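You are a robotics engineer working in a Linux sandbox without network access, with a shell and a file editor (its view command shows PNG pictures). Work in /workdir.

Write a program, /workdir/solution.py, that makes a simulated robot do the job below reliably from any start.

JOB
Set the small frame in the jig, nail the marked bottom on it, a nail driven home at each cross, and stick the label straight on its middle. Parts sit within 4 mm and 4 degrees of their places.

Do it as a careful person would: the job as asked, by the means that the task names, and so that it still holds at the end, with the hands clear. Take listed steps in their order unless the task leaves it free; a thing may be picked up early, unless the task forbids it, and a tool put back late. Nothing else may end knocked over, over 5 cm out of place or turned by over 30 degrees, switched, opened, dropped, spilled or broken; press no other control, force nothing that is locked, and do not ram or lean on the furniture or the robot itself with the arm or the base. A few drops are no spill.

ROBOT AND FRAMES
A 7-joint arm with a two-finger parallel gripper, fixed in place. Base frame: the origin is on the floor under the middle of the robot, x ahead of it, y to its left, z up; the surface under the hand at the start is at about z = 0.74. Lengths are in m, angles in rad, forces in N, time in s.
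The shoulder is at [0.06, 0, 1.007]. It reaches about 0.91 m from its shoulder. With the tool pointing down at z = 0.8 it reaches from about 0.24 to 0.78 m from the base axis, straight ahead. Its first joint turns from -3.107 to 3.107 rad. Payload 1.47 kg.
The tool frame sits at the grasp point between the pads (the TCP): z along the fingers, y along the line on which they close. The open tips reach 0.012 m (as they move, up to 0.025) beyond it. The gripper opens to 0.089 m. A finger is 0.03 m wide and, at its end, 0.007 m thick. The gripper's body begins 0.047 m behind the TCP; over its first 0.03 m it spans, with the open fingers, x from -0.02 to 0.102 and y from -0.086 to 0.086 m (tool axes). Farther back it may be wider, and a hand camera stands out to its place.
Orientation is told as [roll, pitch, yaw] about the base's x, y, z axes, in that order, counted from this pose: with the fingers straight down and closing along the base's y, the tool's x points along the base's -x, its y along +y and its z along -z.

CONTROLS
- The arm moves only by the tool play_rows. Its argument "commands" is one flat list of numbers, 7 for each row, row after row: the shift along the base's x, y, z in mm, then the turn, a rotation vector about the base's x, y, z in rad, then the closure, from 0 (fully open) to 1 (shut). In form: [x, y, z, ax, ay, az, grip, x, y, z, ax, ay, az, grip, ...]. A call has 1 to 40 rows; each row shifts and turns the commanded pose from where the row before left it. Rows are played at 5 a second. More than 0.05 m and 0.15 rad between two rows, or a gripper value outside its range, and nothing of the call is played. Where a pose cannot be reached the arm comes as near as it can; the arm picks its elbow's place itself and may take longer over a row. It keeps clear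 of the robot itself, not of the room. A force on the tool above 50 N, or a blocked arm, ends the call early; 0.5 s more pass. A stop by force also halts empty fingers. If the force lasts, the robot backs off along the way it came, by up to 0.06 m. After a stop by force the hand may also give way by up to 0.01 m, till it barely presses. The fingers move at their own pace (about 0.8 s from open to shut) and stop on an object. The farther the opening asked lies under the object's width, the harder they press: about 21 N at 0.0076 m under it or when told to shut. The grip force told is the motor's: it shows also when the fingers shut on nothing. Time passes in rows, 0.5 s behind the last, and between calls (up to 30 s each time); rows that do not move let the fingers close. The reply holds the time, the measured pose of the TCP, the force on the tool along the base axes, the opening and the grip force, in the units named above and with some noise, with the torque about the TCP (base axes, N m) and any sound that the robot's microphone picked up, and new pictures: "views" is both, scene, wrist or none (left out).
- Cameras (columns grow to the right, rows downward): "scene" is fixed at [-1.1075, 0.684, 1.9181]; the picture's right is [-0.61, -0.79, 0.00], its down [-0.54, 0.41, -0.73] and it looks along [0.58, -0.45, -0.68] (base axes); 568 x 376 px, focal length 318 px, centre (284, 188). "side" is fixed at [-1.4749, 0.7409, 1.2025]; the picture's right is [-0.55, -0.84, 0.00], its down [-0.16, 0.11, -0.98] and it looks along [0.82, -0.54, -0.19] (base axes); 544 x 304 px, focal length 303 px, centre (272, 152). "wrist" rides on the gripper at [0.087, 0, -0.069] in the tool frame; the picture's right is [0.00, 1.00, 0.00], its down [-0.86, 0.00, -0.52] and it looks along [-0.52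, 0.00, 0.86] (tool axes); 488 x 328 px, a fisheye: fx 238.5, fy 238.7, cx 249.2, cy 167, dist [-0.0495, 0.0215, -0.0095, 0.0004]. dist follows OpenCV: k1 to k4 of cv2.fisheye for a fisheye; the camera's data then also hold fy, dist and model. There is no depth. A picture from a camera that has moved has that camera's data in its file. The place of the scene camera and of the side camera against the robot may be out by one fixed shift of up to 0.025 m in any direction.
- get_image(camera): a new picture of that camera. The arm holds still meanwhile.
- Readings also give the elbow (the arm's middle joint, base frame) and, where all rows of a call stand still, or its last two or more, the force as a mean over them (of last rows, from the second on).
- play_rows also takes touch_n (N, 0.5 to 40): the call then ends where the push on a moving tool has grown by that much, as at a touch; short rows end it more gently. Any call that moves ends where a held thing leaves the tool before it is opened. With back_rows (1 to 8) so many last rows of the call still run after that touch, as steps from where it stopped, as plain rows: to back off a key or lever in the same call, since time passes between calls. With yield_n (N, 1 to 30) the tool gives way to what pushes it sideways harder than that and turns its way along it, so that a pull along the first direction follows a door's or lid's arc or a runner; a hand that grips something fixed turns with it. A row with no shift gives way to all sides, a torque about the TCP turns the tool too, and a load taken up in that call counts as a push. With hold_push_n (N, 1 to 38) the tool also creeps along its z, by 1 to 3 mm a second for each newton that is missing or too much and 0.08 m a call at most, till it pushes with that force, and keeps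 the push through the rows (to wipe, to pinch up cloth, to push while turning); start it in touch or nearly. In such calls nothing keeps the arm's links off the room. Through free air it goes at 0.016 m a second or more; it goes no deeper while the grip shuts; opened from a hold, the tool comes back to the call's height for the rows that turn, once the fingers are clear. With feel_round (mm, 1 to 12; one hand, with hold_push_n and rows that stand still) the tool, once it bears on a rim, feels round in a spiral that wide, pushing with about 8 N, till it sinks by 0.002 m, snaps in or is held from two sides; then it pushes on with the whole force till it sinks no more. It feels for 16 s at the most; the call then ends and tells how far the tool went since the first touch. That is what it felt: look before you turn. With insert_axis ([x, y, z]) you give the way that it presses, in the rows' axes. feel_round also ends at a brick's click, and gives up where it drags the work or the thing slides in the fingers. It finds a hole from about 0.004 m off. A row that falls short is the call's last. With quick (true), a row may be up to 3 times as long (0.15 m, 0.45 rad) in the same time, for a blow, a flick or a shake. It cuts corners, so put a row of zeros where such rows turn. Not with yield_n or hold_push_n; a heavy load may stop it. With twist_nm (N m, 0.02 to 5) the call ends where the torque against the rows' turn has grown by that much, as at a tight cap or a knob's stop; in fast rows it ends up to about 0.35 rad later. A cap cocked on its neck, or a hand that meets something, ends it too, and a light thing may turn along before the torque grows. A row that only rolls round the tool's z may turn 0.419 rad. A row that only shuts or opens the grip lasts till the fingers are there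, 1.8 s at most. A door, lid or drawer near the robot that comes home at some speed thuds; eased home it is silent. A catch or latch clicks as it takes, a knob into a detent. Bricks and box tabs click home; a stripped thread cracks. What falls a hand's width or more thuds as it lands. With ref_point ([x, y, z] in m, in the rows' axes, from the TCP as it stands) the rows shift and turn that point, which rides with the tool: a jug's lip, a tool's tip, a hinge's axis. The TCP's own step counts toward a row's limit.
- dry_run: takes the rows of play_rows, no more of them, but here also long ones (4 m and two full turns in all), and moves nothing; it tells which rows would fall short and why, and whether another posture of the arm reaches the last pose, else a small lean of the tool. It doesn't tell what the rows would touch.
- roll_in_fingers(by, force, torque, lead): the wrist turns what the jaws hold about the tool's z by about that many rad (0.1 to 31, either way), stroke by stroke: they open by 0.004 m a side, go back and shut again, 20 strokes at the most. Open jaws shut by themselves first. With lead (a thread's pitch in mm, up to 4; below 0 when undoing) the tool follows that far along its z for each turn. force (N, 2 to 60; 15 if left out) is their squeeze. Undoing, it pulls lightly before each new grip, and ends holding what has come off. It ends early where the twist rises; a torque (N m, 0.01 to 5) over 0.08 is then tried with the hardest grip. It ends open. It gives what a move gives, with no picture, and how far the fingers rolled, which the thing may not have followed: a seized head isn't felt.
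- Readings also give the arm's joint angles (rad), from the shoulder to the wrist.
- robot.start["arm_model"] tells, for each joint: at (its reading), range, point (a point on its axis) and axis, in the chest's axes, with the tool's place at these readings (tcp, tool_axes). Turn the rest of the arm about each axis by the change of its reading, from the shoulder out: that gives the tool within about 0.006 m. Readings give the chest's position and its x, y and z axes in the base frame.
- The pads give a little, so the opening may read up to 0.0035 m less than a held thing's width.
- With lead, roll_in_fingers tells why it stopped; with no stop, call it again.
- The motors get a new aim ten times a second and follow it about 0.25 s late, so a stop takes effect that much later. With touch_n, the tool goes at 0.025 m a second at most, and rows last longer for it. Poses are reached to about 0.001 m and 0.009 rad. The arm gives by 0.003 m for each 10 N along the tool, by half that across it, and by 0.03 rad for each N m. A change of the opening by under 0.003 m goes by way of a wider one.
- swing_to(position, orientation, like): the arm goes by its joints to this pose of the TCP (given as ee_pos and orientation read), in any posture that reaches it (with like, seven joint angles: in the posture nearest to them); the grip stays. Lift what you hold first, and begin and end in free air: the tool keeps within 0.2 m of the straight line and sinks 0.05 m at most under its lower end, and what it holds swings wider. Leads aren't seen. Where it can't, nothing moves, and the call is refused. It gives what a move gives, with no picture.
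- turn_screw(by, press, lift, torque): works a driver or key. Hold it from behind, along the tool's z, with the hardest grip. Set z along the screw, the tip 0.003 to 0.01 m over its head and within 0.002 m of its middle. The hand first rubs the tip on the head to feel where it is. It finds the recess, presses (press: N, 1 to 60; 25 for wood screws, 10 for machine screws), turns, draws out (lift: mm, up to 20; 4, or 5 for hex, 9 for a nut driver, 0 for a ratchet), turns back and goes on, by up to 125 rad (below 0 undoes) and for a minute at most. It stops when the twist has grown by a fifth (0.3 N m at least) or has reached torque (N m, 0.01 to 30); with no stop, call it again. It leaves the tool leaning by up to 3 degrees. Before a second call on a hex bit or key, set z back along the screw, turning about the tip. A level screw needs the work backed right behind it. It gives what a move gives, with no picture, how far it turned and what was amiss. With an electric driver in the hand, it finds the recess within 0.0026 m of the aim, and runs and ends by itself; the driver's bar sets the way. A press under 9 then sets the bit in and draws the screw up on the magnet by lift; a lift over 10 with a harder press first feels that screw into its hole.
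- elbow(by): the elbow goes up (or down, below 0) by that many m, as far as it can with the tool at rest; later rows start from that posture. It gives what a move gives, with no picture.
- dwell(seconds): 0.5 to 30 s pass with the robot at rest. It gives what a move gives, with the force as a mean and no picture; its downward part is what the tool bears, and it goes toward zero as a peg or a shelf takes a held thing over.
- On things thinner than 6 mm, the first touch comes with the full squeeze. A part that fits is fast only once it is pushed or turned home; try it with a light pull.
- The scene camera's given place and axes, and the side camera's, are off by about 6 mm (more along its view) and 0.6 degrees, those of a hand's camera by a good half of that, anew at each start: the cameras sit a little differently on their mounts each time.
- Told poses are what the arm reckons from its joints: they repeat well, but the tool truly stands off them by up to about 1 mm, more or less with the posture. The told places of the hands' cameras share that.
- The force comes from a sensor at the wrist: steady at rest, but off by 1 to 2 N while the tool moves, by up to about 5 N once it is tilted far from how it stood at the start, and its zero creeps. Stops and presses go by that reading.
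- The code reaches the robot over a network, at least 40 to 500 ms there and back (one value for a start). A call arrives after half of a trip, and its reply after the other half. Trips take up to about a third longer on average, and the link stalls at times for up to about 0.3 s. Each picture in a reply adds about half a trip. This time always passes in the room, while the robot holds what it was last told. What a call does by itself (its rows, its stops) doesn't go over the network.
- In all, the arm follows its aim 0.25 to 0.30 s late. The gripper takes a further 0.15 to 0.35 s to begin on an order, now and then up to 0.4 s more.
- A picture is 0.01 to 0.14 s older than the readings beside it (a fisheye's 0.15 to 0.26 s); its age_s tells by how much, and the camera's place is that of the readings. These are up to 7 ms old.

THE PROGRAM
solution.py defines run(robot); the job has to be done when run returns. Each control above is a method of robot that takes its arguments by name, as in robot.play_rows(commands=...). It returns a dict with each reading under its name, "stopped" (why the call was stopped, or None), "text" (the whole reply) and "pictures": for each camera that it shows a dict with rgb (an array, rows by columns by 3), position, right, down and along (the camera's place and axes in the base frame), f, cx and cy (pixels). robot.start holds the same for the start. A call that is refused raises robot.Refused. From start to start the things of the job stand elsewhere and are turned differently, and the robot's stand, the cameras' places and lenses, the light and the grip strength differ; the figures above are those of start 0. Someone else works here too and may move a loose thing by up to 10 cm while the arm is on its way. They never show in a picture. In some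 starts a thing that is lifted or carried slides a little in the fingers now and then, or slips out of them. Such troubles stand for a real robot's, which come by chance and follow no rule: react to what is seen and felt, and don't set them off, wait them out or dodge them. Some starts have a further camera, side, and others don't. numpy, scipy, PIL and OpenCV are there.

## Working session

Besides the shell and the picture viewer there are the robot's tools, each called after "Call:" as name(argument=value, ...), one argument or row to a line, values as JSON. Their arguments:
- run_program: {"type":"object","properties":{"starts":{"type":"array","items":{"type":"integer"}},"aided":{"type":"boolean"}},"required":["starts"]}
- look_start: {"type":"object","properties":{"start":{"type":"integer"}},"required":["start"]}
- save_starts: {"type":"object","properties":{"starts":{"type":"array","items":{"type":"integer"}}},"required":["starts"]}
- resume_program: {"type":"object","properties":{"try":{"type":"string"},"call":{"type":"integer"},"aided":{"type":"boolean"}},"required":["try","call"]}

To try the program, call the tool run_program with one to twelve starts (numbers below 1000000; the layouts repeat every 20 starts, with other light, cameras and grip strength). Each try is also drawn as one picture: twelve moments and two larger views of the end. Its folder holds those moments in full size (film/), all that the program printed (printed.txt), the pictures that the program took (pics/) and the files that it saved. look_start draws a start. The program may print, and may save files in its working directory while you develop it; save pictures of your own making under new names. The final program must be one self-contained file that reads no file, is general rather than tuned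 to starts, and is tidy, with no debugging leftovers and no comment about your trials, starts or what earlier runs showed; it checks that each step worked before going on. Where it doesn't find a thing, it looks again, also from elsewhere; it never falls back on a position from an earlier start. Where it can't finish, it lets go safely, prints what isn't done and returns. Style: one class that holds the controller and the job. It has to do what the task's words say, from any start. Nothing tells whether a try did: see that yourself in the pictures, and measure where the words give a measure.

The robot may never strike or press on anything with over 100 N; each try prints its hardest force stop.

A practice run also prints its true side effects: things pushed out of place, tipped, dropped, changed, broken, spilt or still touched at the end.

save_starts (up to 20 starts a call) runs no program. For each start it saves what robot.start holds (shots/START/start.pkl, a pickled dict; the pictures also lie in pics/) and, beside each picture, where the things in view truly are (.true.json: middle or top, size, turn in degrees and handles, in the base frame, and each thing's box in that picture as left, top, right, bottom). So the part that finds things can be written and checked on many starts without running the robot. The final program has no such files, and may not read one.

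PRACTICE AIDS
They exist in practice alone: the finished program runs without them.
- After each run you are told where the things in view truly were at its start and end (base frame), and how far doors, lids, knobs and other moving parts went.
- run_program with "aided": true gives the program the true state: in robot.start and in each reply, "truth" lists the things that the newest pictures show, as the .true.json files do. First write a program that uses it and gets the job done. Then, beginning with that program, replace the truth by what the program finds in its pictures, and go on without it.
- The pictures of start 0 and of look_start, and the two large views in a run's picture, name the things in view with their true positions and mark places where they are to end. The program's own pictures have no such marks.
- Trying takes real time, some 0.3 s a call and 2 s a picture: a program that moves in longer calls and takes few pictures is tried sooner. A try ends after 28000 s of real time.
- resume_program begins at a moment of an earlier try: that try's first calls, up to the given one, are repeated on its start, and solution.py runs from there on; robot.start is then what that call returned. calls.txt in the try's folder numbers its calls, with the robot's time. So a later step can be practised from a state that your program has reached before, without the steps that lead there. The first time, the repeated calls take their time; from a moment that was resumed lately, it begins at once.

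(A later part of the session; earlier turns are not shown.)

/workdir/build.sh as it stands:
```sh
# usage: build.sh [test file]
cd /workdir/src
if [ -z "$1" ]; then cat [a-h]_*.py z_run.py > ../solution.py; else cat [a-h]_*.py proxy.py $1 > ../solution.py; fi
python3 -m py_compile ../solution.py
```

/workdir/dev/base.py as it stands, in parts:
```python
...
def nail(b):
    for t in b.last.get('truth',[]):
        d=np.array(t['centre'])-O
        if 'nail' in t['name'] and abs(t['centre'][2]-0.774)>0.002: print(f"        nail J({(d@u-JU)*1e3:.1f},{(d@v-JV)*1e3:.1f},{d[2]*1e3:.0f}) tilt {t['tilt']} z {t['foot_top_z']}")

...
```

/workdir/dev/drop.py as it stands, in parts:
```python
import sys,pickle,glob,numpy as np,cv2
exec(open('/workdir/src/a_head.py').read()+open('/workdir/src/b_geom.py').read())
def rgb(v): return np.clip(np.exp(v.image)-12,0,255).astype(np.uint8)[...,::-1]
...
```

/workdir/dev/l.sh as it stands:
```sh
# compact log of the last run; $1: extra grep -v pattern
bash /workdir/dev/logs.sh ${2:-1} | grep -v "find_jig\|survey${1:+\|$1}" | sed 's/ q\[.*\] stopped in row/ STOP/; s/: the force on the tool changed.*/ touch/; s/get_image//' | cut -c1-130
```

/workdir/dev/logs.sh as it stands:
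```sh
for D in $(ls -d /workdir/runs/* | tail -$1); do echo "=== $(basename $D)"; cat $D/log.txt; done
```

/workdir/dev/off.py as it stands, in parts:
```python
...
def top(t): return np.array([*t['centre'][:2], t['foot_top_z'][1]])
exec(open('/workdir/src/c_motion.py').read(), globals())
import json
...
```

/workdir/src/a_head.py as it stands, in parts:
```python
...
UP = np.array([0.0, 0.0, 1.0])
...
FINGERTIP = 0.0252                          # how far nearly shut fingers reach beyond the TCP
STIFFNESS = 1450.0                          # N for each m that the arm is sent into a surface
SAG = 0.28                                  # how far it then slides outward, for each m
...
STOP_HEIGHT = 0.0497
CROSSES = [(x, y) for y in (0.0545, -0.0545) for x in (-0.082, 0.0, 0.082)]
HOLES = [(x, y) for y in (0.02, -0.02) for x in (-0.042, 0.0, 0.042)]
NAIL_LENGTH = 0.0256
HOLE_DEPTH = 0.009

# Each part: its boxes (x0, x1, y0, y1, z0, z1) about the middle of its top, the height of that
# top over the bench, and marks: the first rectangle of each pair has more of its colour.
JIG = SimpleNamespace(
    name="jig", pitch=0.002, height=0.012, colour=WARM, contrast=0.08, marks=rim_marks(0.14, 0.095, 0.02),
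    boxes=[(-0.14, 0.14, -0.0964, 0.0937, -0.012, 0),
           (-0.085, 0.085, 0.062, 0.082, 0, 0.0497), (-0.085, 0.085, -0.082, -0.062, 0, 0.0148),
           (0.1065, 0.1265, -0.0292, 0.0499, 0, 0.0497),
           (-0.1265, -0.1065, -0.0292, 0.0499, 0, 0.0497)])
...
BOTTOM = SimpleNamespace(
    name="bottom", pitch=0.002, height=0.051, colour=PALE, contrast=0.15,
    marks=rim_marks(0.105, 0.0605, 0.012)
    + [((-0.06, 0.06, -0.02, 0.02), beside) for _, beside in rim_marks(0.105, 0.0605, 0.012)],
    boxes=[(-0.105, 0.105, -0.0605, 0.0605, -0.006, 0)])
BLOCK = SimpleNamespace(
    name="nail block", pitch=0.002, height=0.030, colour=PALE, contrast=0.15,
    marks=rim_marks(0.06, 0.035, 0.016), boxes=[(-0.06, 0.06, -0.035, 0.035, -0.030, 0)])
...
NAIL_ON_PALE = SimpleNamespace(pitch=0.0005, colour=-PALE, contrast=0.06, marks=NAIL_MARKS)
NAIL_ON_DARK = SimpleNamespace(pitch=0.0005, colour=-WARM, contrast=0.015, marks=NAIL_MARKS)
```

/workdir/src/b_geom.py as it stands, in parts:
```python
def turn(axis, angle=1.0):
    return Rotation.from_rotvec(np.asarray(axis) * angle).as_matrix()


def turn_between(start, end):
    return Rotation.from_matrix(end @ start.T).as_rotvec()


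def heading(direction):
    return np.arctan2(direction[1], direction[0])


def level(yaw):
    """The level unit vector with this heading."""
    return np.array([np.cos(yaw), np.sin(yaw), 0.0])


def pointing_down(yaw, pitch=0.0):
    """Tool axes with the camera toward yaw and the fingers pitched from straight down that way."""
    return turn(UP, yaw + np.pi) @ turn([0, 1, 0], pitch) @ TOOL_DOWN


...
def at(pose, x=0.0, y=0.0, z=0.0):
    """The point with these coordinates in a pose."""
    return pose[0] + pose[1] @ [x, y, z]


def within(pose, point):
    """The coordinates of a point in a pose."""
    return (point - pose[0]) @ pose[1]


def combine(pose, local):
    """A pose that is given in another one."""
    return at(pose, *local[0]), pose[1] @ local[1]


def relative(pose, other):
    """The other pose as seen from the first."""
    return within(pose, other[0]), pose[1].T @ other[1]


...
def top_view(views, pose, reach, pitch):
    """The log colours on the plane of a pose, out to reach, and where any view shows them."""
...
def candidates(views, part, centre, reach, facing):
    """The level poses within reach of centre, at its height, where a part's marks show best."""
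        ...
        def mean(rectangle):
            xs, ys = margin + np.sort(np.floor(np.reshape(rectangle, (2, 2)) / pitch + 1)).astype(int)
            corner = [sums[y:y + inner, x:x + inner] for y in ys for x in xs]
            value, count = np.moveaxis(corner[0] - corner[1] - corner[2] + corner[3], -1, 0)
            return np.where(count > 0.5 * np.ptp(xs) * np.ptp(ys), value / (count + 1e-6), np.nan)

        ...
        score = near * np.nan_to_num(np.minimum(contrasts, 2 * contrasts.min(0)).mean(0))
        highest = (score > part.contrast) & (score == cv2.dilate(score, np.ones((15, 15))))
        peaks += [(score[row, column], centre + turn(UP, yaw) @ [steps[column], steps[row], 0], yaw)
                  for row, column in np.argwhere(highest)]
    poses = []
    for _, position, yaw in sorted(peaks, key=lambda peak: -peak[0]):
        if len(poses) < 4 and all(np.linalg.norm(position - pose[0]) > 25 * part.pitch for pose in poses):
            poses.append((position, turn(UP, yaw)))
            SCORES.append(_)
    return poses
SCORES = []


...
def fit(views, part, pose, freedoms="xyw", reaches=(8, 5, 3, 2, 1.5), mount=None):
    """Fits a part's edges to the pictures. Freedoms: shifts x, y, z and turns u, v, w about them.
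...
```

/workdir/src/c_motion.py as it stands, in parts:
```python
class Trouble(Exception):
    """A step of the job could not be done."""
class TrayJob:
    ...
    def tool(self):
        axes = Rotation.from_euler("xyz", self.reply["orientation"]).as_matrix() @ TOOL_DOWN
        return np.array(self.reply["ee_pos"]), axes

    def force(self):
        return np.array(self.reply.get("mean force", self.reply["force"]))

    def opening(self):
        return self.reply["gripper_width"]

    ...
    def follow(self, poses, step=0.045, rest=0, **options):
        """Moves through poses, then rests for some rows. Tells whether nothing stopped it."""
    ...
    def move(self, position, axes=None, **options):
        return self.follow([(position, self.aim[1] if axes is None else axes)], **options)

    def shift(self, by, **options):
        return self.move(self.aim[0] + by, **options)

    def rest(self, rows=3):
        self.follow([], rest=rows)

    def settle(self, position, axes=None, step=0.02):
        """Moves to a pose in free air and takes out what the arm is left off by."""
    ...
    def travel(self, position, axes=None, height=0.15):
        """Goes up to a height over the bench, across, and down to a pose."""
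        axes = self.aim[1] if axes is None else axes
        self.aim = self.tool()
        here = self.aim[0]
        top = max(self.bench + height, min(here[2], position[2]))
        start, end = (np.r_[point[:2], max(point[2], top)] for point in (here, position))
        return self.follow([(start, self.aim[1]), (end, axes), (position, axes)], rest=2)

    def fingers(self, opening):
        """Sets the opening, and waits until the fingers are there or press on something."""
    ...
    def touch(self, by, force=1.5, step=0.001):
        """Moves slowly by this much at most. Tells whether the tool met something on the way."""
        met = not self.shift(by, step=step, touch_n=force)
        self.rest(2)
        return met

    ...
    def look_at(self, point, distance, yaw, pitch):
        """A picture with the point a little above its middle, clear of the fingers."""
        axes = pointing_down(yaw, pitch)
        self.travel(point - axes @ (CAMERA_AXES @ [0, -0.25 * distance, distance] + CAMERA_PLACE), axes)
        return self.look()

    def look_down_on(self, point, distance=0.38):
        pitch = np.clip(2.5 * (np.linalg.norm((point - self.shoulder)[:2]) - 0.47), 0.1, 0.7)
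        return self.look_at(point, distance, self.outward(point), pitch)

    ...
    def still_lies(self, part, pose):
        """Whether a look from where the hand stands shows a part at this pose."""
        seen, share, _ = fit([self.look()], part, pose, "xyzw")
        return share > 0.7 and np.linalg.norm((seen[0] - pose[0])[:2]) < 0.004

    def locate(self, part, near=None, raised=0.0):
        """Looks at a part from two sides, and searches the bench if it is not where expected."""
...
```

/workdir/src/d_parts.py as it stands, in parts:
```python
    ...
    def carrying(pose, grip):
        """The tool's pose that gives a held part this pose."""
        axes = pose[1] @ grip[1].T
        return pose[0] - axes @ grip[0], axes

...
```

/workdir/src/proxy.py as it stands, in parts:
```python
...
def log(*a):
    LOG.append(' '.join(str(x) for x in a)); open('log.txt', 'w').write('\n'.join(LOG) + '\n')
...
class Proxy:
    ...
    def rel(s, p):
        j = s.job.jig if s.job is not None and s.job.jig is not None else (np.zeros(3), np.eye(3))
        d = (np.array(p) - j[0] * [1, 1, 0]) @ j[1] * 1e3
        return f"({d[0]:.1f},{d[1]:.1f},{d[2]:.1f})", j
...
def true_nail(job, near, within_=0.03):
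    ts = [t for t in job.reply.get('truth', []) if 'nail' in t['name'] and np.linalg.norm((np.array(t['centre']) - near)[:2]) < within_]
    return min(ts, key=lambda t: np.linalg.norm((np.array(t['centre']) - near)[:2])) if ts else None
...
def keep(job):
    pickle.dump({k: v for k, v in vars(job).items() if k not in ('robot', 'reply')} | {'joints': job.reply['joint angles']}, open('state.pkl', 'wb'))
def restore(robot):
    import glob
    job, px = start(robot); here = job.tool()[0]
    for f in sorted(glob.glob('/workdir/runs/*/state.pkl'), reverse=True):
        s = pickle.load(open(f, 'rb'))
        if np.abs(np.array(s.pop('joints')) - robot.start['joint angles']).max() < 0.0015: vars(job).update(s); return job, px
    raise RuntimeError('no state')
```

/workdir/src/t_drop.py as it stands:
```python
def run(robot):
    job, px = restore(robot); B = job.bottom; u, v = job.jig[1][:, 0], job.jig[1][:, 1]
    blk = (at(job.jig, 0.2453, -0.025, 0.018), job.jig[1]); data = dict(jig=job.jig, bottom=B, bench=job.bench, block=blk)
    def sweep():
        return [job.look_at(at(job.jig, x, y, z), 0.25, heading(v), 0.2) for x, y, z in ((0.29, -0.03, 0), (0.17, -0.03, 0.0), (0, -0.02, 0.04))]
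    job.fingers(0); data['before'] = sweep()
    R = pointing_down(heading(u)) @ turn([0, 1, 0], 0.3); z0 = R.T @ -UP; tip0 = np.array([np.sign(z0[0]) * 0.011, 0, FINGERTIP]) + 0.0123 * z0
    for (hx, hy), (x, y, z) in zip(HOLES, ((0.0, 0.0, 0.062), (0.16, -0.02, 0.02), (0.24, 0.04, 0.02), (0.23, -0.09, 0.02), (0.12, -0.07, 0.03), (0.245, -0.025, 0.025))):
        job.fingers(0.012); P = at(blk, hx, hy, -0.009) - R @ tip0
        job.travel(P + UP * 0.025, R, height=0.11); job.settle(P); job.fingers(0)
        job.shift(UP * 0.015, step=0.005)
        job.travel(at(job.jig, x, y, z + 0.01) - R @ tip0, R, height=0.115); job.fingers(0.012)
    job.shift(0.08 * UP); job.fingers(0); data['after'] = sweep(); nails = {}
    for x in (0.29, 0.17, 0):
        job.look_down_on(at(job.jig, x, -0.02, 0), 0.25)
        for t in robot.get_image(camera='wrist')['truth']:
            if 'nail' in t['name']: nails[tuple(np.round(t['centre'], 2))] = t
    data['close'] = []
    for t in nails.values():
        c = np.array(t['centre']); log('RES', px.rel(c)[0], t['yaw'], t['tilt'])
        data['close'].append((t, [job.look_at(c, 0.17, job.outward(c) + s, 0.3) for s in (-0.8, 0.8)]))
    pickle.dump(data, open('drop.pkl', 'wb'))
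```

```bash
cd /workdir && cat > src/e_nails.py <<'E'

    # The nails

    def nail_bottom(self):
        self.find_block()
        holes = list(HOLES)
        for x, y in CROSSES:
            cross = at(self.bottom, x, y)
            for _ in range(8):
                grip = self.take_nail(holes.pop(0)) if holes else self.fetch_stray_nail()
                if grip is not None and self.start_nail(cross, grip) and self.drive_home(cross):
                    break
            else:
                raise Trouble("a cross has no nail")

    def find_block(self):
        block = self.locate(BLOCK)
        views = [self.look_at(at(block, z=0.01), 0.19, self.outward(block[0]) + side, 0.1)
                 for side in (1.2, -1.2)]
        self.block = fit(views, BLOCK, block, "xyzw", (3, 2, 1.5))[0]

    def upright(self):
        """The axes of a standing nail, and of the tool that presses on it."""
        return pointing_down(heading(self.jig[1][:, 0]))

    @staticmethod
    def nail_grip(head):
        """The pose of a held nail's point in the tool's, with its head at this place."""
        axes = turn([0, 1, 0], -NAIL_SLANT)
        return head + NAIL_LENGTH * axes[:, 2], axes

    def holds_nail(self):
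        return 0.0022 < self.opening() < 0.0045

    def take_nail(self, hole):
        """Draws the nail from a hole of the block. Returns the grip on it, or None."""
        grip = self.nail_grip(np.array([-0.007, 0, FINGERTIP - 0.0127]))
        self.fingers(0.012)
        for _ in range(3):
            position, axes = self.carrying((at(self.block, *hole, -HOLE_DEPTH), self.upright()), grip)
            self.travel(position + 0.04 * UP, axes, height=0.12)
            if self.still_lies(BLOCK, self.block):
                break
            self.find_block()
        else:
            raise Trouble("the nail block is not where it was seen")
        self.settle(position)
        self.fingers(0)
        self.shift(0.015 * UP, step=0.005)
        return grip if self.holds_nail() else None

    def start_nail(self, cross, grip):
        """Presses the held nail into the wood until it stands, and lets go of it.

        A push toward the far stop lays the shank against a pad, so that the nail slides less easily.
        """
        along, away, _ = self.jig[1].T
        pose = self.carrying((cross + 0.012 * UP, self.upright()), grip)
        self.travel(*pose, height=0.125)
        self.settle(*pose)
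        free = self.force()
        if not (self.holds_nail() and self.touch(-0.02 * UP)):
            return False
        for _ in range(70):
            push = self.force() - free
            miss = cross - combine(self.tool(), grip)[0]
            if push[2] > 13 or at(self.tool(), -0.015, 0, FINGERTIP)[2] < cross[2] + 0.0025:
                break
            aside = miss @ away
            if push[2] > 4 and aside > -0.002:
                aside = (min(0.33 * push[2], 3.5) + push @ away) / STIFFNESS
            down = 0.0013 if push[2] < 6.5 else 0.0005
            sag = SAG * level(self.outward(cross)) * (push[2] < 6.5)
            self.shift(0.6 * (miss @ along * along + aside * away) - down * (UP + sag), rest=2)
            if not self.holds_nail():
                return False
        self.rest(15)
        self.aim = self.tool()
        self.fingers(0.012)
        self.shift(0.03 * UP, step=0.01)
        return True

    def bear(self, force, free):
        """One step toward pushing straight down with this force."""
        push = self.force() - free
        more = np.clip(force - push[2], -15, 8)
        by = 0.6 * push * [1, 1, 0] - more * (UP + SAG * level(self.outward(self.aim[0])))
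        self.shift(by / STIFFNESS, step=0.002, rest=2)

    def drive_home(self, cross):
        """Presses a standing nail in with a fingertip until its head lies on the wood.

        Tells whether a nail stood there.
        """
        inward = -np.sign(within(self.bottom, cross)[1]) * self.bottom[1][:, 1]
        self.move(cross + (NAIL_LENGTH + 0.006 + FINGERTIP) * UP, self.upright())
        self.fingers(0)
        self.settle(self.aim[0] + 0.003 * inward)
        free = self.force()
        if not self.touch(-0.018 * UP):
            return False
        heights = []
        for _ in range(80):
            self.bear(42, free)
            heights.append(self.tool()[0][2] - FINGERTIP)
            if len(heights) > 10 and heights[-5] - heights[-1] < 0.0002:
                break
        for _ in range(3):
            self.bear(0, free)
        self.aim = self.tool()
        self.shift(0.01 * UP)
        if heights[-1] > cross[2] + 0.002:
            raise Trouble("a nail does not go home")
        return True

    # A nail that has fallen

    def height_at(self, point):
        """The height of the uppermost known surface at a point's place."""
        tops = [self.bench]
        for part, pose in ((JIG, self.jig), (BOTTOM, self.bottom), (BLOCK, self.block)):
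            x, y, _ = within(pose, point)
            tops += [pose[0][2] + top for x0, x1, y0, y1, _, top in part.boxes
                     if x0 < x < x1 and y0 < y < y1]
        return max(tops)

    def stray_nails(self):
        """Looks over the work. Yields the model and the middle of what may be a lying nail."""
        away = heading(self.jig[1][:, 1])
        places = (self.block[0], (self.block[0] + self.jig[0]) / 2, self.bottom[0])
        views = [self.look_at(place, 0.23, away, 0.2) for place in places]
        for model, centre, reach in (
                (NAIL_ON_PALE, self.block[0], 0.07), (NAIL_ON_PALE, self.bottom[0], 0.12),
                (NAIL_ON_DARK, np.r_[self.block[0][:2], self.bench], 0.19),
                (NAIL_ON_DARK, self.jig[0], 0.17), (NAIL_ON_DARK, at(self.jig, z=STOP_HEIGHT), 0.14)):
            for place, _ in candidates(views, model, centre + 0.0012 * UP, reach, away):
                if abs(self.height_at(place) - centre[2]) < 0.001:
                    yield model, place

    def fetch_stray_nail(self):
        """Finds a lying nail and takes it up point downward. Returns the grip on it, or None."""
        self.fingers(0)
        for model, place in self.stray_nails():
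            for guess in (1, -1, 1, -1):
                views = [self.look_at(place, 0.18, self.outward(place) + side, 0.2) for side in (-0.8, 0.8)]
                found = candidates(views, model, place, 0.015, 0)
                if not found:
                    break
                place = found[0][0]
                if self.lift_by_head(place, guess * head_direction(views, model, found[0])):
                    return self.regrip_at_edge()
        return None

    def lift_by_head(self, middle, toward_head):
        """Pinches a lying nail's head with the very tips of the fingers, and lifts it."""
        outward = self.outward(middle)
        camera = toward_head * np.sign(toward_head @ level(outward))
        position = middle + 0.005 * toward_head + (FINGERTIP - 0.0012) * UP
        self.fingers(0.009)
        self.travel(position + 0.02 * UP, pointing_down(heading(camera)))
        self.settle(position + 0.005 * UP)
        free = self.force()
        self.touch(-0.009 * UP)
        for _ in range(3):
            self.bear(2.5, free)
        self.fingers(0)
        self.lying = relative(self.tool(), (middle, pointing_down(heading(toward_head))))
        self.aim = self.tool()
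        self.shift(0.015 * UP, step=0.003)
        return self.holds_nail()

    def regrip_at_edge(self):
        """Lays the nail with its head over the bottom's end, grips it well there and swings it down."""
        along, axes = self.jig[1][:, 0], self.upright()
        edge = at(self.bottom, BOTTOM.boxes[0][1], -0.045)
        head = edge + 0.007 * along + 0.001 * UP
        position, holding = self.carrying((head - NAIL_LENGTH / 2 * along, axes), self.lying)
        self.travel(position + 0.008 * UP, holding, height=0.11)
        self.settle(position + 0.005 * UP)
        if not self.holds_nail():
            return None
        self.touch(-0.009 * UP)
        self.fingers(0.012)
        self.shift(0.008 * UP)

        held = np.array([-0.0095, 0, FINGERTIP - 0.012])

        def head_at(point, pitch):
            pitched = axes @ turn([0, 1, 0], pitch)
            return point - pitched @ held, pitched

        self.travel(*head_at(head + 0.025 * UP, 0), height=0.11)
        self.settle(*head_at(head + 0.015 * UP, 0))
        self.settle(*head_at(head, 0), step=0.005)
        self.fingers(0)
        self.shift(0.01 * UP, step=0.005)
        if not self.holds_nail():
            return None
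        self.follow([head_at(edge + 0.025 * along + 0.035 * UP, 0.9),
                     head_at(edge + 0.025 * along + 0.015 * UP, 0.9)], step=0.01)
        self.follow([head_at(edge + 0.012 * along + 0.016 * UP, 0.7),
                     head_at(edge + 0.0013 * along + 0.016 * UP, NAIL_SLANT)], step=0.001, rest=2)
        self.shift(0.005 * along + 0.005 * UP)
        return self.nail_grip(held) if self.holds_nail() else None
E
python3 - <<'E'
s=open('/workdir/src/a_head.py').read()
s=s.replace("HOLE_DEPTH = 0.009\n","HOLE_DEPTH = 0.009\nNAIL_SLANT = 0.3                            # between a held nail and the fingers\n")
open('/workdir/src/a_head.py','w').write(s)
s=open('/workdir/src/b_geom.py').read()
s=s.replace("            SCORES.append(_)\n","").replace("SCORES = []\n","")
s+='''

def head_direction(views, model, nail):
    """The direction along a lying nail toward the end that looks wider."""
    widths = top_view(views, nail, 0.014, 0.0005)[0] @ model.colour
    beside = widths[[24, 25, 31, 32]].mean(0)
    return nail[1][:, 0] * (1 if beside[-7:-1].mean() > beside[1:7].mean() else -1)
'''
open('/workdir/src/b_geom.py','w').write(s)
s=open('/workdir/src/c_motion.py').read()
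s=s.replace('''        return self.follow([(start, self.aim[1]), (end, axes), (position, axes)], rest=2)
''','''        way = [(start, self.aim[1]), (end, axes), (position, axes)]
        if np.linalg.norm(turn_between(self.aim[1], axes)) > 2:
            way.insert(1, ((start + end) / 2, pointing_down(self.outward(end))))
        return self.follow(way, rest=2)
''').replace('''"""Goes up to a height over the bench, across, and down to a pose."""''','''"""Goes up to a height over the bench, across, and down. The camera never turns inward."""''')
open('/workdir/src/c_motion.py','w').write(s)
E
cat > src/t_nails.py <<'E'
def spy_nails(job, px, names):
    def spy_on(name):
        f = getattr(job, name)
        def g(*a):
            n0 = px.n; r = f(*a); job.follow([], rest=1, views='wrist'); tip = at(job.tool(), z=FINGERTIP); t = true_nail(job, tip, 0.03)
            log(f"RES {name} {px.n - n0} calls t{job.reply['time_s']:.0f} ->", r if not isinstance(r, tuple) else 'grip', f"w{job.opening()*1e3:.1f} g{job.reply['finger_force']:.0f}", t and f"{px.rel(t['centre'])[0]} t{t['tilt']} {t['foot_top_z']} hand{np.round(within(job.tool(), np.array(t['centre']))*1e3,1)}")
            return r
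        setattr(job, name, g)
    for name in names: spy_on(name)
def run(robot):
    job, px = restore(robot)
    spy_nails(job, px, ('start_nail', 'drive_home', 'lift_by_head', 'regrip_at_edge'))
    try: job.nail_bottom()
    except Trouble as e: log('RES TROUBLE', e)
    job.look_down_on(job.jig[0], 0.2); keep(job)
E
bash build.sh t_nails.py
```

```text
(no output)
```

Call:
resume_program(
  try="070_start260",
  call=121,
  aided=true,
)

```text
start 260: the program crashed; ended at 1221 s after 720 calls; force stops 3, the hardest at 67 N; side effects: nj nail5 on the floor; picture: runs/084_start260/film.png
truly, at the start (base frame, m): small frame middle [0.034, 0.636, 0.763], turned -62.0 degrees; marked bottom middle [0.154, 0.748, 0.788], turned -45.0 degrees; paper label middle [0.655, 0.373, 0.816], turned -27.0 degrees; peen hammer middle [0.436, 0.17, 0.788], turned -45.0 degrees
truly, at the end (base frame, m): small frame middle [0.323, 0.495, 0.775], turned -45.0 degrees; marked bottom middle [0.324, 0.495, 0.801], turned -45.0 degrees; wire nail middle [0.421, 0.476, 0.799], turned -46.0 degrees; wire nail middle [0.296, 0.452, 0.805], turned 56.0 degrees; wire nail middle [0.305, 0.592, 0.8], turned -46.0 degrees; wire nail middle [0.294, 0.448, 0.805], turned -88.0 degrees; paper label middle [0.655, 0.373, 0.816], turned -27.0 degrees; peen hammer middle [0.434, 0.171, 0.788], turned -45.0 degrees; leaflet middle [0.48, 0.782, 0.873], turned -48.0 degrees; label feeder middle [0.679, 0.42, 0.777], turned -27.0 degrees
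Traceback (most recent call last):
  File "solution.py", line 994, in run
    job.look_down_on(job.jig[0], 0.2); keep(job)
                                       ~~~~^^^^^
  File "solution.py", line 972, in keep
    pickle.dump({k: v for k, v in vars(job).items() if k not in ('robot', 'reply')} | {'joints': job.reply['joint angles']}, open('state.pkl', 'wb'))
    ~~~~~~~~~~~^^^^^^^^^^^^^^^^^^^^^^^^^^^^^^^^^^^^^^^^^^^^^^^^^^^^^^^^^^^^^^^^^^^^^^^^^^^^^^^^^^^^^^^^^^^^^^^^^^^^^^^^^^^^^^^^^^^^^^^^^^^^^^^^^^^^^^
AttributeError: Can't get local object 'spy_nails.<locals>.spy_on.<locals>.g'
```

```bash
cd /workdir && bash dev/logs.sh 1 | grep "RES\|===" | cut -c1-420
```

```text
=== 084_start260
RES start_nail 35 calls t266 -> True w12.1 g0 (-81.5,57.1,815.0) t1 [0.802, 0.829] hand[-16.7  -0.6  40.1]
RES drive_home 39 calls t323 -> True w0.0 g16 None
RES start_nail 38 calls t383 -> True w12.1 g0 (13.2,55.5,805.0) t88 [0.803, 0.808] hand[-6.9  0.4 54.3]
RES drive_home 8 calls t395 -> False w0.0 g16 (13.2,55.5,805.0) t88 [0.803, 0.808] hand[13.2 -3.1 38.1]
RES start_nail 33 calls t450 -> True w12.1 g0 (13.2,55.5,805.0) t88 [0.803, 0.808] hand[-8.1  1.2 53.8]
RES drive_home 23 calls t486 -> True w0.0 g16 (13.2,57.0,805.0) t88 [0.802, 0.808] hand[ 10.9 -14.3  31.2]
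RES start_nail 39 calls t548 -> True w12.1 g0 (82.5,56.9,815.0) t1 [0.802, 0.828] hand[-16.2  -1.5  40. ]
RES drive_home 36 calls t597 -> True w0.0 g16 None
RES start_nail 37 calls t658 -> True w12.1 g0 (-81.0,-52.5,815.0) t2 [0.802, 0.829] hand[-17.4  -0.7  40.8]
RES drive_home 59 calls t734 -> True w0.0 g16 None
RES start_nail 35 calls t792 -> True w12.1 g0 (13.1,-49.1,805.0) t88 [0.802, 0.808] hand[-7.8 -5.2 54.6]
RES drive_home 8 calls t803 -> False w0.0 g16 (13.1,-49.1,805.0) t88 [0.802, 0.808] hand[12.7 -1.3 37.9]
RES lift_by_head 13 calls t840 -> False w0.0 g16 None
RES lift_by_head 13 calls t864 -> False w0.0 g16 None
RES lift_by_head 13 calls t888 -> False w0.0 g16 None
RES lift_by_head 13 calls t912 -> False w0.0 g17 None
RES lift_by_head 13 calls t936 -> False w0.0 g16 None
RES lift_by_head 13 calls t960 -> False w0.0 g17 (-82.2,56.4,800.0) t6 [0.787, 0.813] hand[15.  20.6 43.6]
RES lift_by_head 13 calls t984 -> False w0.0 g16 None
RES lift_by_head 13 calls t1008 -> False w0.0 g16 (-82.2,56.4,800.0) t6 [0.787, 0.813] hand[15.8 21.7 43. ]
RES lift_by_head 13 calls t1032 -> True w3.5 g18 (12.5,56.3,820.0) t88 [0.817, 0.823] hand[ 2.4  0.1 24. ]
RES regrip_at_edge 18 calls t1062 -> grip w3.1 g17 (112.1,-45.0,810.0) t9 [0.797, 0.823] hand[-12.7   0.4  25.6]
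RES start_nail 34 calls t1108 -> True w12.1 g0 (11.7,-53.3,805.0) t88 [0.803, 0.808] hand[-10.6  -0.8  54.5]
RES drive_home 8 calls t1120 -> False w0.0 g16 (10.3,-49.1,805.0) t88 [0.802, 0.808] hand[ 9.6 -1.5 38.9]
RES lift_by_head 13 calls t1168 -> False w1.6 g16 (-3.7,74.0,819.0) t108 [0.813, 0.826] hand[-7.   0.  22.7]
RES TROUBLE the arm does not reach where it has to go
```

```bash
cd /workdir && grep -v "   fit\|   search" runs/084*/log.txt | sed 's/ q\[.*\] stopped in row/ STOP/; s/: the force on the tool changed.*/ touch/; s/get_image//; s/<g//; s/<nail_bottom//' | cut -c1-120 | sed -n '20,148p'
```

```text
20 touch<start_nail t227 T(-78.9,55.6,844.7) F(0.2,-0.3,0.4) w3.1 g17
21 start_nail t228 T(-79.1,54.7,844.6) F(0.3,0.4,1.7) w3.1 g17
22 start_nail t229 T(-79.3,54.8,844.6) F(0.7,-0.5,3.7) w3.1 g17
23 start_nail t231 T(-79.2,54.8,844.4) F(0.2,-0.2,6.1) w3.1 g17
24 start_nail t232 T(-79.3,56.0,844.4) F(0.1,-0.2,7.0) w3.1 g17
25 start_nail t233 T(-79.4,56.5,844.4) F(0.4,-1.5,7.4) w3.1 g17
26 start_nail t234 T(-79.3,56.8,844.2) F(-0.2,-2.1,8.8) w3.1 g17
27 start_nail t235 T(-79.3,56.9,844.2) F(-0.3,-2.0,8.7) w3.1 g17
28 start_nail t236 T(-79.5,57.3,843.2) F(-0.3,-2.7,8.8) w3.1 g18
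29 start_nail t238 T(-78.0,56.5,842.7) F(-0.3,-0.3,8.0) w3.1 g17
30 start_nail t239 T(-77.8,57.0,842.5) F(0.7,-2.0,9.0) w3.1 g17
31 start_nail t240 T(-78.9,57.4,842.1) F(0.9,-2.7,9.0) w3.1 g17
32 start_nail t241 T(-79.3,56.8,841.9) F(0.1,-0.5,9.4) w3.1 g17
33 start_nail t242 T(-79.4,57.2,841.4) F(-0.1,-2.1,9.5) w3.1 g17
34 start_nail t244 T(-79.2,56.7,841.1) F(-0.4,-0.1,9.6) w3.1 g17
35 start_nail t245 T(-79.3,57.6,840.8) F(-0.2,-2.1,9.9) w3.1 g17
36 start_nail t246 T(-77.8,56.3,839.2) F(0.1,-0.1,8.2) w3.1 g17
37 start_nail t247 T(-78.0,57.2,839.3) F(1.3,-1.8,9.2) w3.1 g17
38 start_nail t248 T(-79.1,56.4,838.4) F(-0.2,0.1,7.8) w3.1 g17
39 start_nail t249 T(-79.1,56.9,838.2) F(-0.3,-0.2,8.0) w3.1 g16
40 start_nail t251 T(-78.8,56.3,838.0) F(-0.4,0.2,7.7) w3.1 g17
41 start_nail t252 T(-79.3,56.6,836.4) F(-0.1,-0.3,8.2) w3.1 g17
42 start_nail t253 T(-79.3,57.2,836.4) F(-0.3,-1.8,9.0) w3.1 g17
43 start_nail t254 T(-79.0,56.5,836.3) F(-0.6,-0.0,8.2) w3.1 g16
44 start_nail t255 T(-78.8,57.2,835.6) F(-0.2,-1.8,9.3) w3.1 g17
45 start_nail t256 T(-78.3,56.6,835.5) F(-0.8,0.2,8.1) w3.1 g17
46 start_nail t258 T(-78.7,57.7,834.4) F(0.5,-2.2,9.6) w3.1 g17
47 start_nail t261 T(-78.7,57.8,834.0) F(0.3,-1.7,9.0) w3.1 g16
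48 start_nail t263 T(-78.7,57.5,834.0) F(0.1,-0.1,0.3) w12.1 g0
49 start_nail t264 T(-78.8,57.6,834.1) F(-0.0,-0.3,-0.2) w12.1 g0
50 start_nail t265 T(-77.5,56.6,858.4) F(0.1,-0.4,0.0) w12.1 g0
51 g t266 T(-77.4,56.7,858.2) F(0.0,-0.3,-0.1) w12.1 g0 n(-81.5,57.1,815.0)t1z0.802
RES start_nail 35 calls t266 -> True w12.1 g0 (-81.5,57.1,815.0) t1 [0.802, 0.829] hand[-16.7  -0.6  40.1]
52 drive_home t267 T(-80.5,54.1,854.9) F(0.3,-0.3,0.1) w12.1 g0 n(-81.5,57.1,815.0)t1z0.802
53 drive_home t268 T(-80.7,54.1,855.0) F(-0.2,-0.3,-0.1) w0.0 g17 n(-81.5,57.1,815.0)t1z0.802
54 drive_home t269 T(-80.7,54.1,855.0) F(-0.2,-0.2,-0.1) w0.0 g16 n(-81.5,57.1,815.0)t1z0.802
55 drive_home t271 T(-80.5,51.0,855.1) F(-0.1,-0.2,-0.2) w0.0 g17 n(-81.5,57.1,815.0)t1z0.802
56 drive_home t272 T(-82.2,51.9,860.6) F(-0.1,-0.4,-0.2) w0.0 g16 n(-81.5,57.1,815.0)t1z0.802
57 touch<drive_home t275 T(-82.3,52.6,854.8) F(-0.1,-0.3,2.6) w0.0 g16 STOP 11 touch
58 touch<drive_home t276 T(-82.4,52.7,854.8) F(-0.2,-0.2,2.5) w0.0 g17 n(-82.2,57.8,817.0)t2z0.804
59 bear<drive_home t277 T(-81.7,52.1,854.3) F(-0.3,-0.5,7.0) w0.0 g16 n(-82.2,57.8,817.0)t1z0.804
60 bear<drive_home t279 T(-82.3,51.7,852.5) F(-0.5,-0.9,11.6) w0.0 g16 n(-82.2,57.8,816.0)t1z0.802
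61 bear<drive_home t280 T(-81.7,50.0,843.7) F(-0.3,-0.2,8.3) w0.0 g16 n(-82.2,59.2,814.0)t6z0.8
62 bear<drive_home t282 T(-81.5,49.7,843.2) F(-0.5,0.3,13.4) w0.0 g16 n(-82.2,59.2,813.0)t5z0.8
63 bear<drive_home t283 T(-81.5,50.0,842.5) F(-0.1,-0.1,18.4) w0.0 g16 n(-82.2,59.2,813.0)t6z0.799
64 bear<drive_home t285 T(-82.0,49.9,840.7) F(0.2,-0.4,22.4) w0.0 g16 n(-82.2,59.2,811.0)t7z0.798
65 bear<drive_home t287 T(-82.0,50.0,840.3) F(-0.0,-1.0,29.0) w0.0 g17 n(-82.2,59.2,811.0)t8z0.798
66 bear<drive_home t288 T(-81.7,49.5,837.3) F(0.1,-1.2,32.2) w0.0 g16 n(-82.2,57.8,808.0)t8z0.795
67 bear<drive_home t290 T(-81.9,49.2,836.0) F(0.3,-0.9,35.7) w0.0 g16 n(-82.2,57.8,807.0)t8z0.793
68 bear<drive_home t291 T(-81.6,49.0,834.0) F(-0.4,-0.6,38.1) w0.0 g16 n(-82.2,57.8,805.0)t7z0.792
69 bear<drive_home t293 T(-81.7,48.8,833.0) F(-0.1,-0.6,40.3) w0.0 g16 n(-82.2,57.8,804.0)t7z0.791
70 bear<drive_home t294 T(-81.6,48.7,832.6) F(0.0,-0.8,40.7) w0.0 g16 n(-82.2,57.8,803.0)t7z0.79
71 bear<drive_home t296 T(-81.5,48.8,832.9) F(-0.3,0.9,40.2) w0.0 g17 STOP 3: the arm was blocked (hand on something out
72 bear<drive_home t297 T(-81.6,48.8,832.9) F(0.3,-1.4,3.7) w0.0 g17 n(-82.2,57.8,803.0)t7z0.79
73 bear<drive_home t298 T(-81.6,48.8,832.5) F(0.5,-1.4,9.4) w0.0 g17 n(-82.2,57.8,803.0)t7z0.79
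74 bear<drive_home t300 T(-81.5,48.6,832.2) F(1.4,-2.6,15.6) w0.0 g16 n(-82.2,57.8,803.0)t7z0.79
75 bear<drive_home t302 T(-81.5,48.5,831.7) F(0.4,-1.8,22.0) w0.0 g17 n(-82.2,57.8,803.0)t7z0.789
76 bear<drive_home t303 T(-81.6,48.4,831.5) F(0.0,-0.9,27.2) w0.0 g16 n(-82.2,57.8,802.0)t7z0.789
77 bear<drive_home t305 T(-81.5,48.6,830.9) F(1.5,-3.7,33.4) w0.0 g16 n(-82.2,57.8,802.0)t8z0.789
78 bear<drive_home t306 T(-81.5,48.0,830.0) F(-0.3,-0.7,37.8) w0.0 g16 n(-82.2,57.8,801.0)t7z0.788
79 bear<drive_home t308 T(-81.5,48.0,829.6) F(0.2,-2.2,40.6) w0.0 g16 n(-82.2,57.8,801.0)t7z0.788
80 bear<drive_home t309 T(-81.6,48.0,829.5) F(-0.5,0.7,39.8) w0.0 g16 n(-82.2,57.8,801.0)t7z0.788
81 bear<drive_home t310 T(-81.4,48.2,829.4) F(0.1,-0.8,42.7) w0.0 g16 n(-82.2,57.8,801.0)t8z0.787
82 bear<drive_home t311 T(-81.4,48.2,829.3) F(-0.5,0.2,41.6) w0.0 g16 n(-82.2,57.8,801.0)t8z0.787
83 bear<drive_home t313 T(-81.5,48.3,829.3) F(-0.7,0.5,41.5) w0.0 g16 n(-81.5,57.1,800.0)t8z0.787
84 bear<drive_home t314 T(-81.5,48.2,829.2) F(-0.9,0.7,41.5) w0.0 g16 n(-81.5,57.1,800.0)t8z0.787
85 bear<drive_home t315 T(-81.5,48.2,829.2) F(-0.9,0.8,41.5) w0.0 g16 n(-81.5,57.1,800.0)t7z0.787
86 bear<drive_home t317 T(-81.5,48.5,829.3) F(-0.6,1.6,30.1) w0.0 g16 n(-81.5,57.1,800.0)t8z0.787
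87 bear<drive_home t319 T(-81.5,48.6,829.4) F(-1.0,0.8,18.8) w0.0 g16 n(-81.5,57.1,800.0)t7z0.787
88 bear<drive_home t322 T(-81.4,48.3,829.5) F(-1.2,1.8,7.1) w0.0 g16 n(-81.5,57.1,800.0)t6z0.787
89 drive_home t322 T(-80.1,45.4,833.2) F(-0.6,-0.2,-0.1) w0.0 g17 n(-81.5,57.1,800.0)t6z0.787
90 g t323 T(-80.2,45.6,833.4) F(-0.5,-0.1,-0.2) w0.0 g16
RES drive_home 39 calls t323 -> True w0.0 g16 None
91 take_nail t324 T(-80.3,44.9,833.0) F(-0.3,-1.1,-0.3) w11.7 g0
92 take_nail t325 T(-80.3,45.1,832.9) F(-0.4,-2.1,-1.0) w11.7 g0
93 take_nail t328 T(248.9,-4.0,841.7) F(-0.4,0.0,-0.5) w12.1 g0
94 still_lies<take_nail   | frame(0.4,0.4,781.0) y-0 t3 | bottom(2.5,1.1,807.0) y-0 t3 | label(320.2,148.4,816.0) y18 t0
95 take_nail t330 T(248.3,-4.1,801.1) F(-0.4,-0.1,-0.4) w12.1 g0
96 take_nail t331 T(248.3,-4.1,801.1) F(-0.4,-0.2,-0.3) w3.1 g17
97 take_nail t332 T(248.3,-4.1,801.1) F(-0.5,-0.2,-0.3) w3.1 g17
98 take_nail t334 T(248.8,-4.2,816.5) F(-0.4,-0.3,-0.3) w3.1 g17
99 start_nail t336 T(3.1,55.2,855.6) F(-0.3,-0.1,-0.5) w3.1 g17
100 start_nail t338 T(3.0,55.2,855.5) F(-0.3,-0.3,-0.3) w3.1 g17
101 touch<start_nail t340 T(2.9,55.3,850.7) F(-0.5,-0.1,0.2) w3.1 g17 STOP 7 touch
102 touch<start_nail t340 T(3.0,55.2,850.7) F(-0.5,-0.1,-0.1) w3.1 g17
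103 start_nail t342 T(2.8,55.5,850.5) F(-0.4,-0.2,1.3) w3.1 g17
104 start_nail t343 T(2.8,54.9,850.3) F(-0.3,0.2,3.0) w3.1 g17
105 start_nail t344 T(3.8,54.1,846.9) F(-0.4,-0.2,-0.1) w3.1 g17
106 start_nail t345 T(3.8,54.6,845.9) F(-0.3,-0.3,-0.2) w3.1 g17
107 start_nail t346 T(2.8,54.8,845.0) F(-0.4,-0.1,-0.3) w3.1 g17
108 start_nail t348 T(3.0,55.1,844.2) F(-1.1,-0.4,2.2) w3.1 g17
109 start_nail t349 T(3.0,55.3,844.2) F(-0.4,-1.0,3.6) w3.1 g17
110 start_nail t350 T(3.0,55.1,844.1) F(-0.2,-0.6,5.8) w3.1 g17
111 start_nail t351 T(3.2,55.7,844.0) F(-0.7,-2.4,7.7) w3.1 g17
112 start_nail t352 T(3.3,55.8,844.0) F(-0.8,-2.2,7.6) w3.1 g17
113 start_nail t353 T(2.8,56.2,843.1) F(-0.1,-3.0,8.5) w3.1 g17
114 start_nail t354 T(2.9,56.0,843.2) F(-0.8,-1.9,7.7) w3.1 g17
115 start_nail t356 T(2.9,56.5,842.8) F(-0.5,-3.2,8.8) w3.1 g17
116 start_nail t357 T(2.9,56.5,842.8) F(-0.4,-3.0,8.8) w3.1 g17
117 start_nail t358 T(3.1,57.5,841.2) F(-0.5,-1.9,8.1) w3.1 g17
118 start_nail t359 T(4.0,56.3,841.1) F(-0.8,1.0,6.7) w3.1 g17
119 start_nail t360 T(3.8,57.7,841.0) F(0.0,-1.6,8.8) w3.1 g17
120 start_nail t362 T(4.2,56.7,840.5) F(-0.1,0.0,8.3) w3.1 g17
121 start_nail t363 T(3.7,57.6,840.3) F(0.5,-0.6,8.4) w3.1 g17
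122 start_nail t364 T(3.0,56.5,839.6) F(0.2,0.1,9.0) w3.1 g17
123 start_nail t365 T(3.0,57.3,839.6) F(-0.2,-0.5,8.3) w3.1 g17
124 start_nail t366 T(3.0,56.7,838.9) F(-0.2,0.2,9.3) w3.1 g17
125 start_nail t368 T(2.8,57.5,838.1) F(-0.4,-0.6,8.6) w3.1 g17
126 start_nail t369 T(3.0,56.5,837.4) F(-0.6,0.2,8.0) w3.1 g17
127 start_nail t370 T(2.9,57.1,837.3) F(-0.3,-0.5,8.5) w3.1 g17
128 start_nail t371 T(2.7,57.9,837.1) F(0.3,-3.7,10.6) w3.1 g17
129 start_nail t372 T(2.8,57.5,837.1) F(-0.9,-0.9,9.8) w3.1 g17
130 start_nail t373 T(3.5,56.7,836.9) F(-1.1,1.0,9.3) w3.1 g17
131 start_nail t374 T(4.7,57.3,834.1) F(0.0,-0.2,7.7) w3.1 g17
132 start_nail t378 T(4.7,57.3,834.1) F(-0.0,-0.2,7.6) w3.1 g17
133 start_nail t380 T(4.8,56.9,834.2) F(-0.5,-0.2,0.2) w12.1 g0
134 start_nail t381 T(4.7,57.0,834.3) F(-0.5,-0.2,-0.1) w12.1 g0
135 start_nail t382 T(3.6,55.7,859.2) F(-0.2,-0.4,-0.4) w12.1 g0
136 g t383 T(3.8,55.6,858.9) F(-0.4,-0.3,-0.2) w12.1 g0 n(13.2,55.5,805.0)t88z0.803
RES start_nail 38 calls t383 -> True w12.1 g0 (13.2,55.5,805.0) t88 [0.803, 0.808] hand[-6.9  0.4 54.3]
137 drive_home t384 T(-1.6,54.3,855.9) F(-0.6,0.0,-0.3) w12.1 g0 n(13.2,55.5,805.0)t88z0.803
138 drive_home t385 T(0.1,54.4,855.7) F(-0.3,-0.2,-0.2) w0.0 g16 n(13.2,55.5,805.0)t88z0.803
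139 drive_home t386 T(0.1,54.4,855.7) F(-0.3,-0.1,-0.2) w0.0 g16 n(13.2,55.5,805.0)t88z0.803
140 drive_home t387 T(-0.1,51.0,855.7) F(-0.5,-0.2,-0.3) w0.0 g16 n(13.2,55.5,805.0)t88z0.803
141 drive_home t388 T(-0.1,52.7,860.5) F(-0.4,-0.2,-0.0) w0.0 g17 n(13.2,55.5,805.0)t88z0.803
142 touch<drive_home t393 T(-0.1,52.6,842.9) F(-0.5,-0.1,-0.3) w0.0 g16 n(13.2,55.5,805.0)t88z0.803
143 touch<drive_home t394 T(-0.1,52.7,843.2) F(-0.4,-0.1,-0.3) w0.0 g16 n(13.2,55.5,805.0)t88z0.803
144 g t395 T(-0.1,52.6,843.1) F(-0.5,-0.1,-0.3) w0.0 g16 n(13.2,55.5,805.0)t88z0.803
RES drive_home 8 calls t395 -> False w0.0 g16 (13.2,55.5,805.0) t88 [0.803, 0.808] hand[13.2 -3.1 38.1]
```

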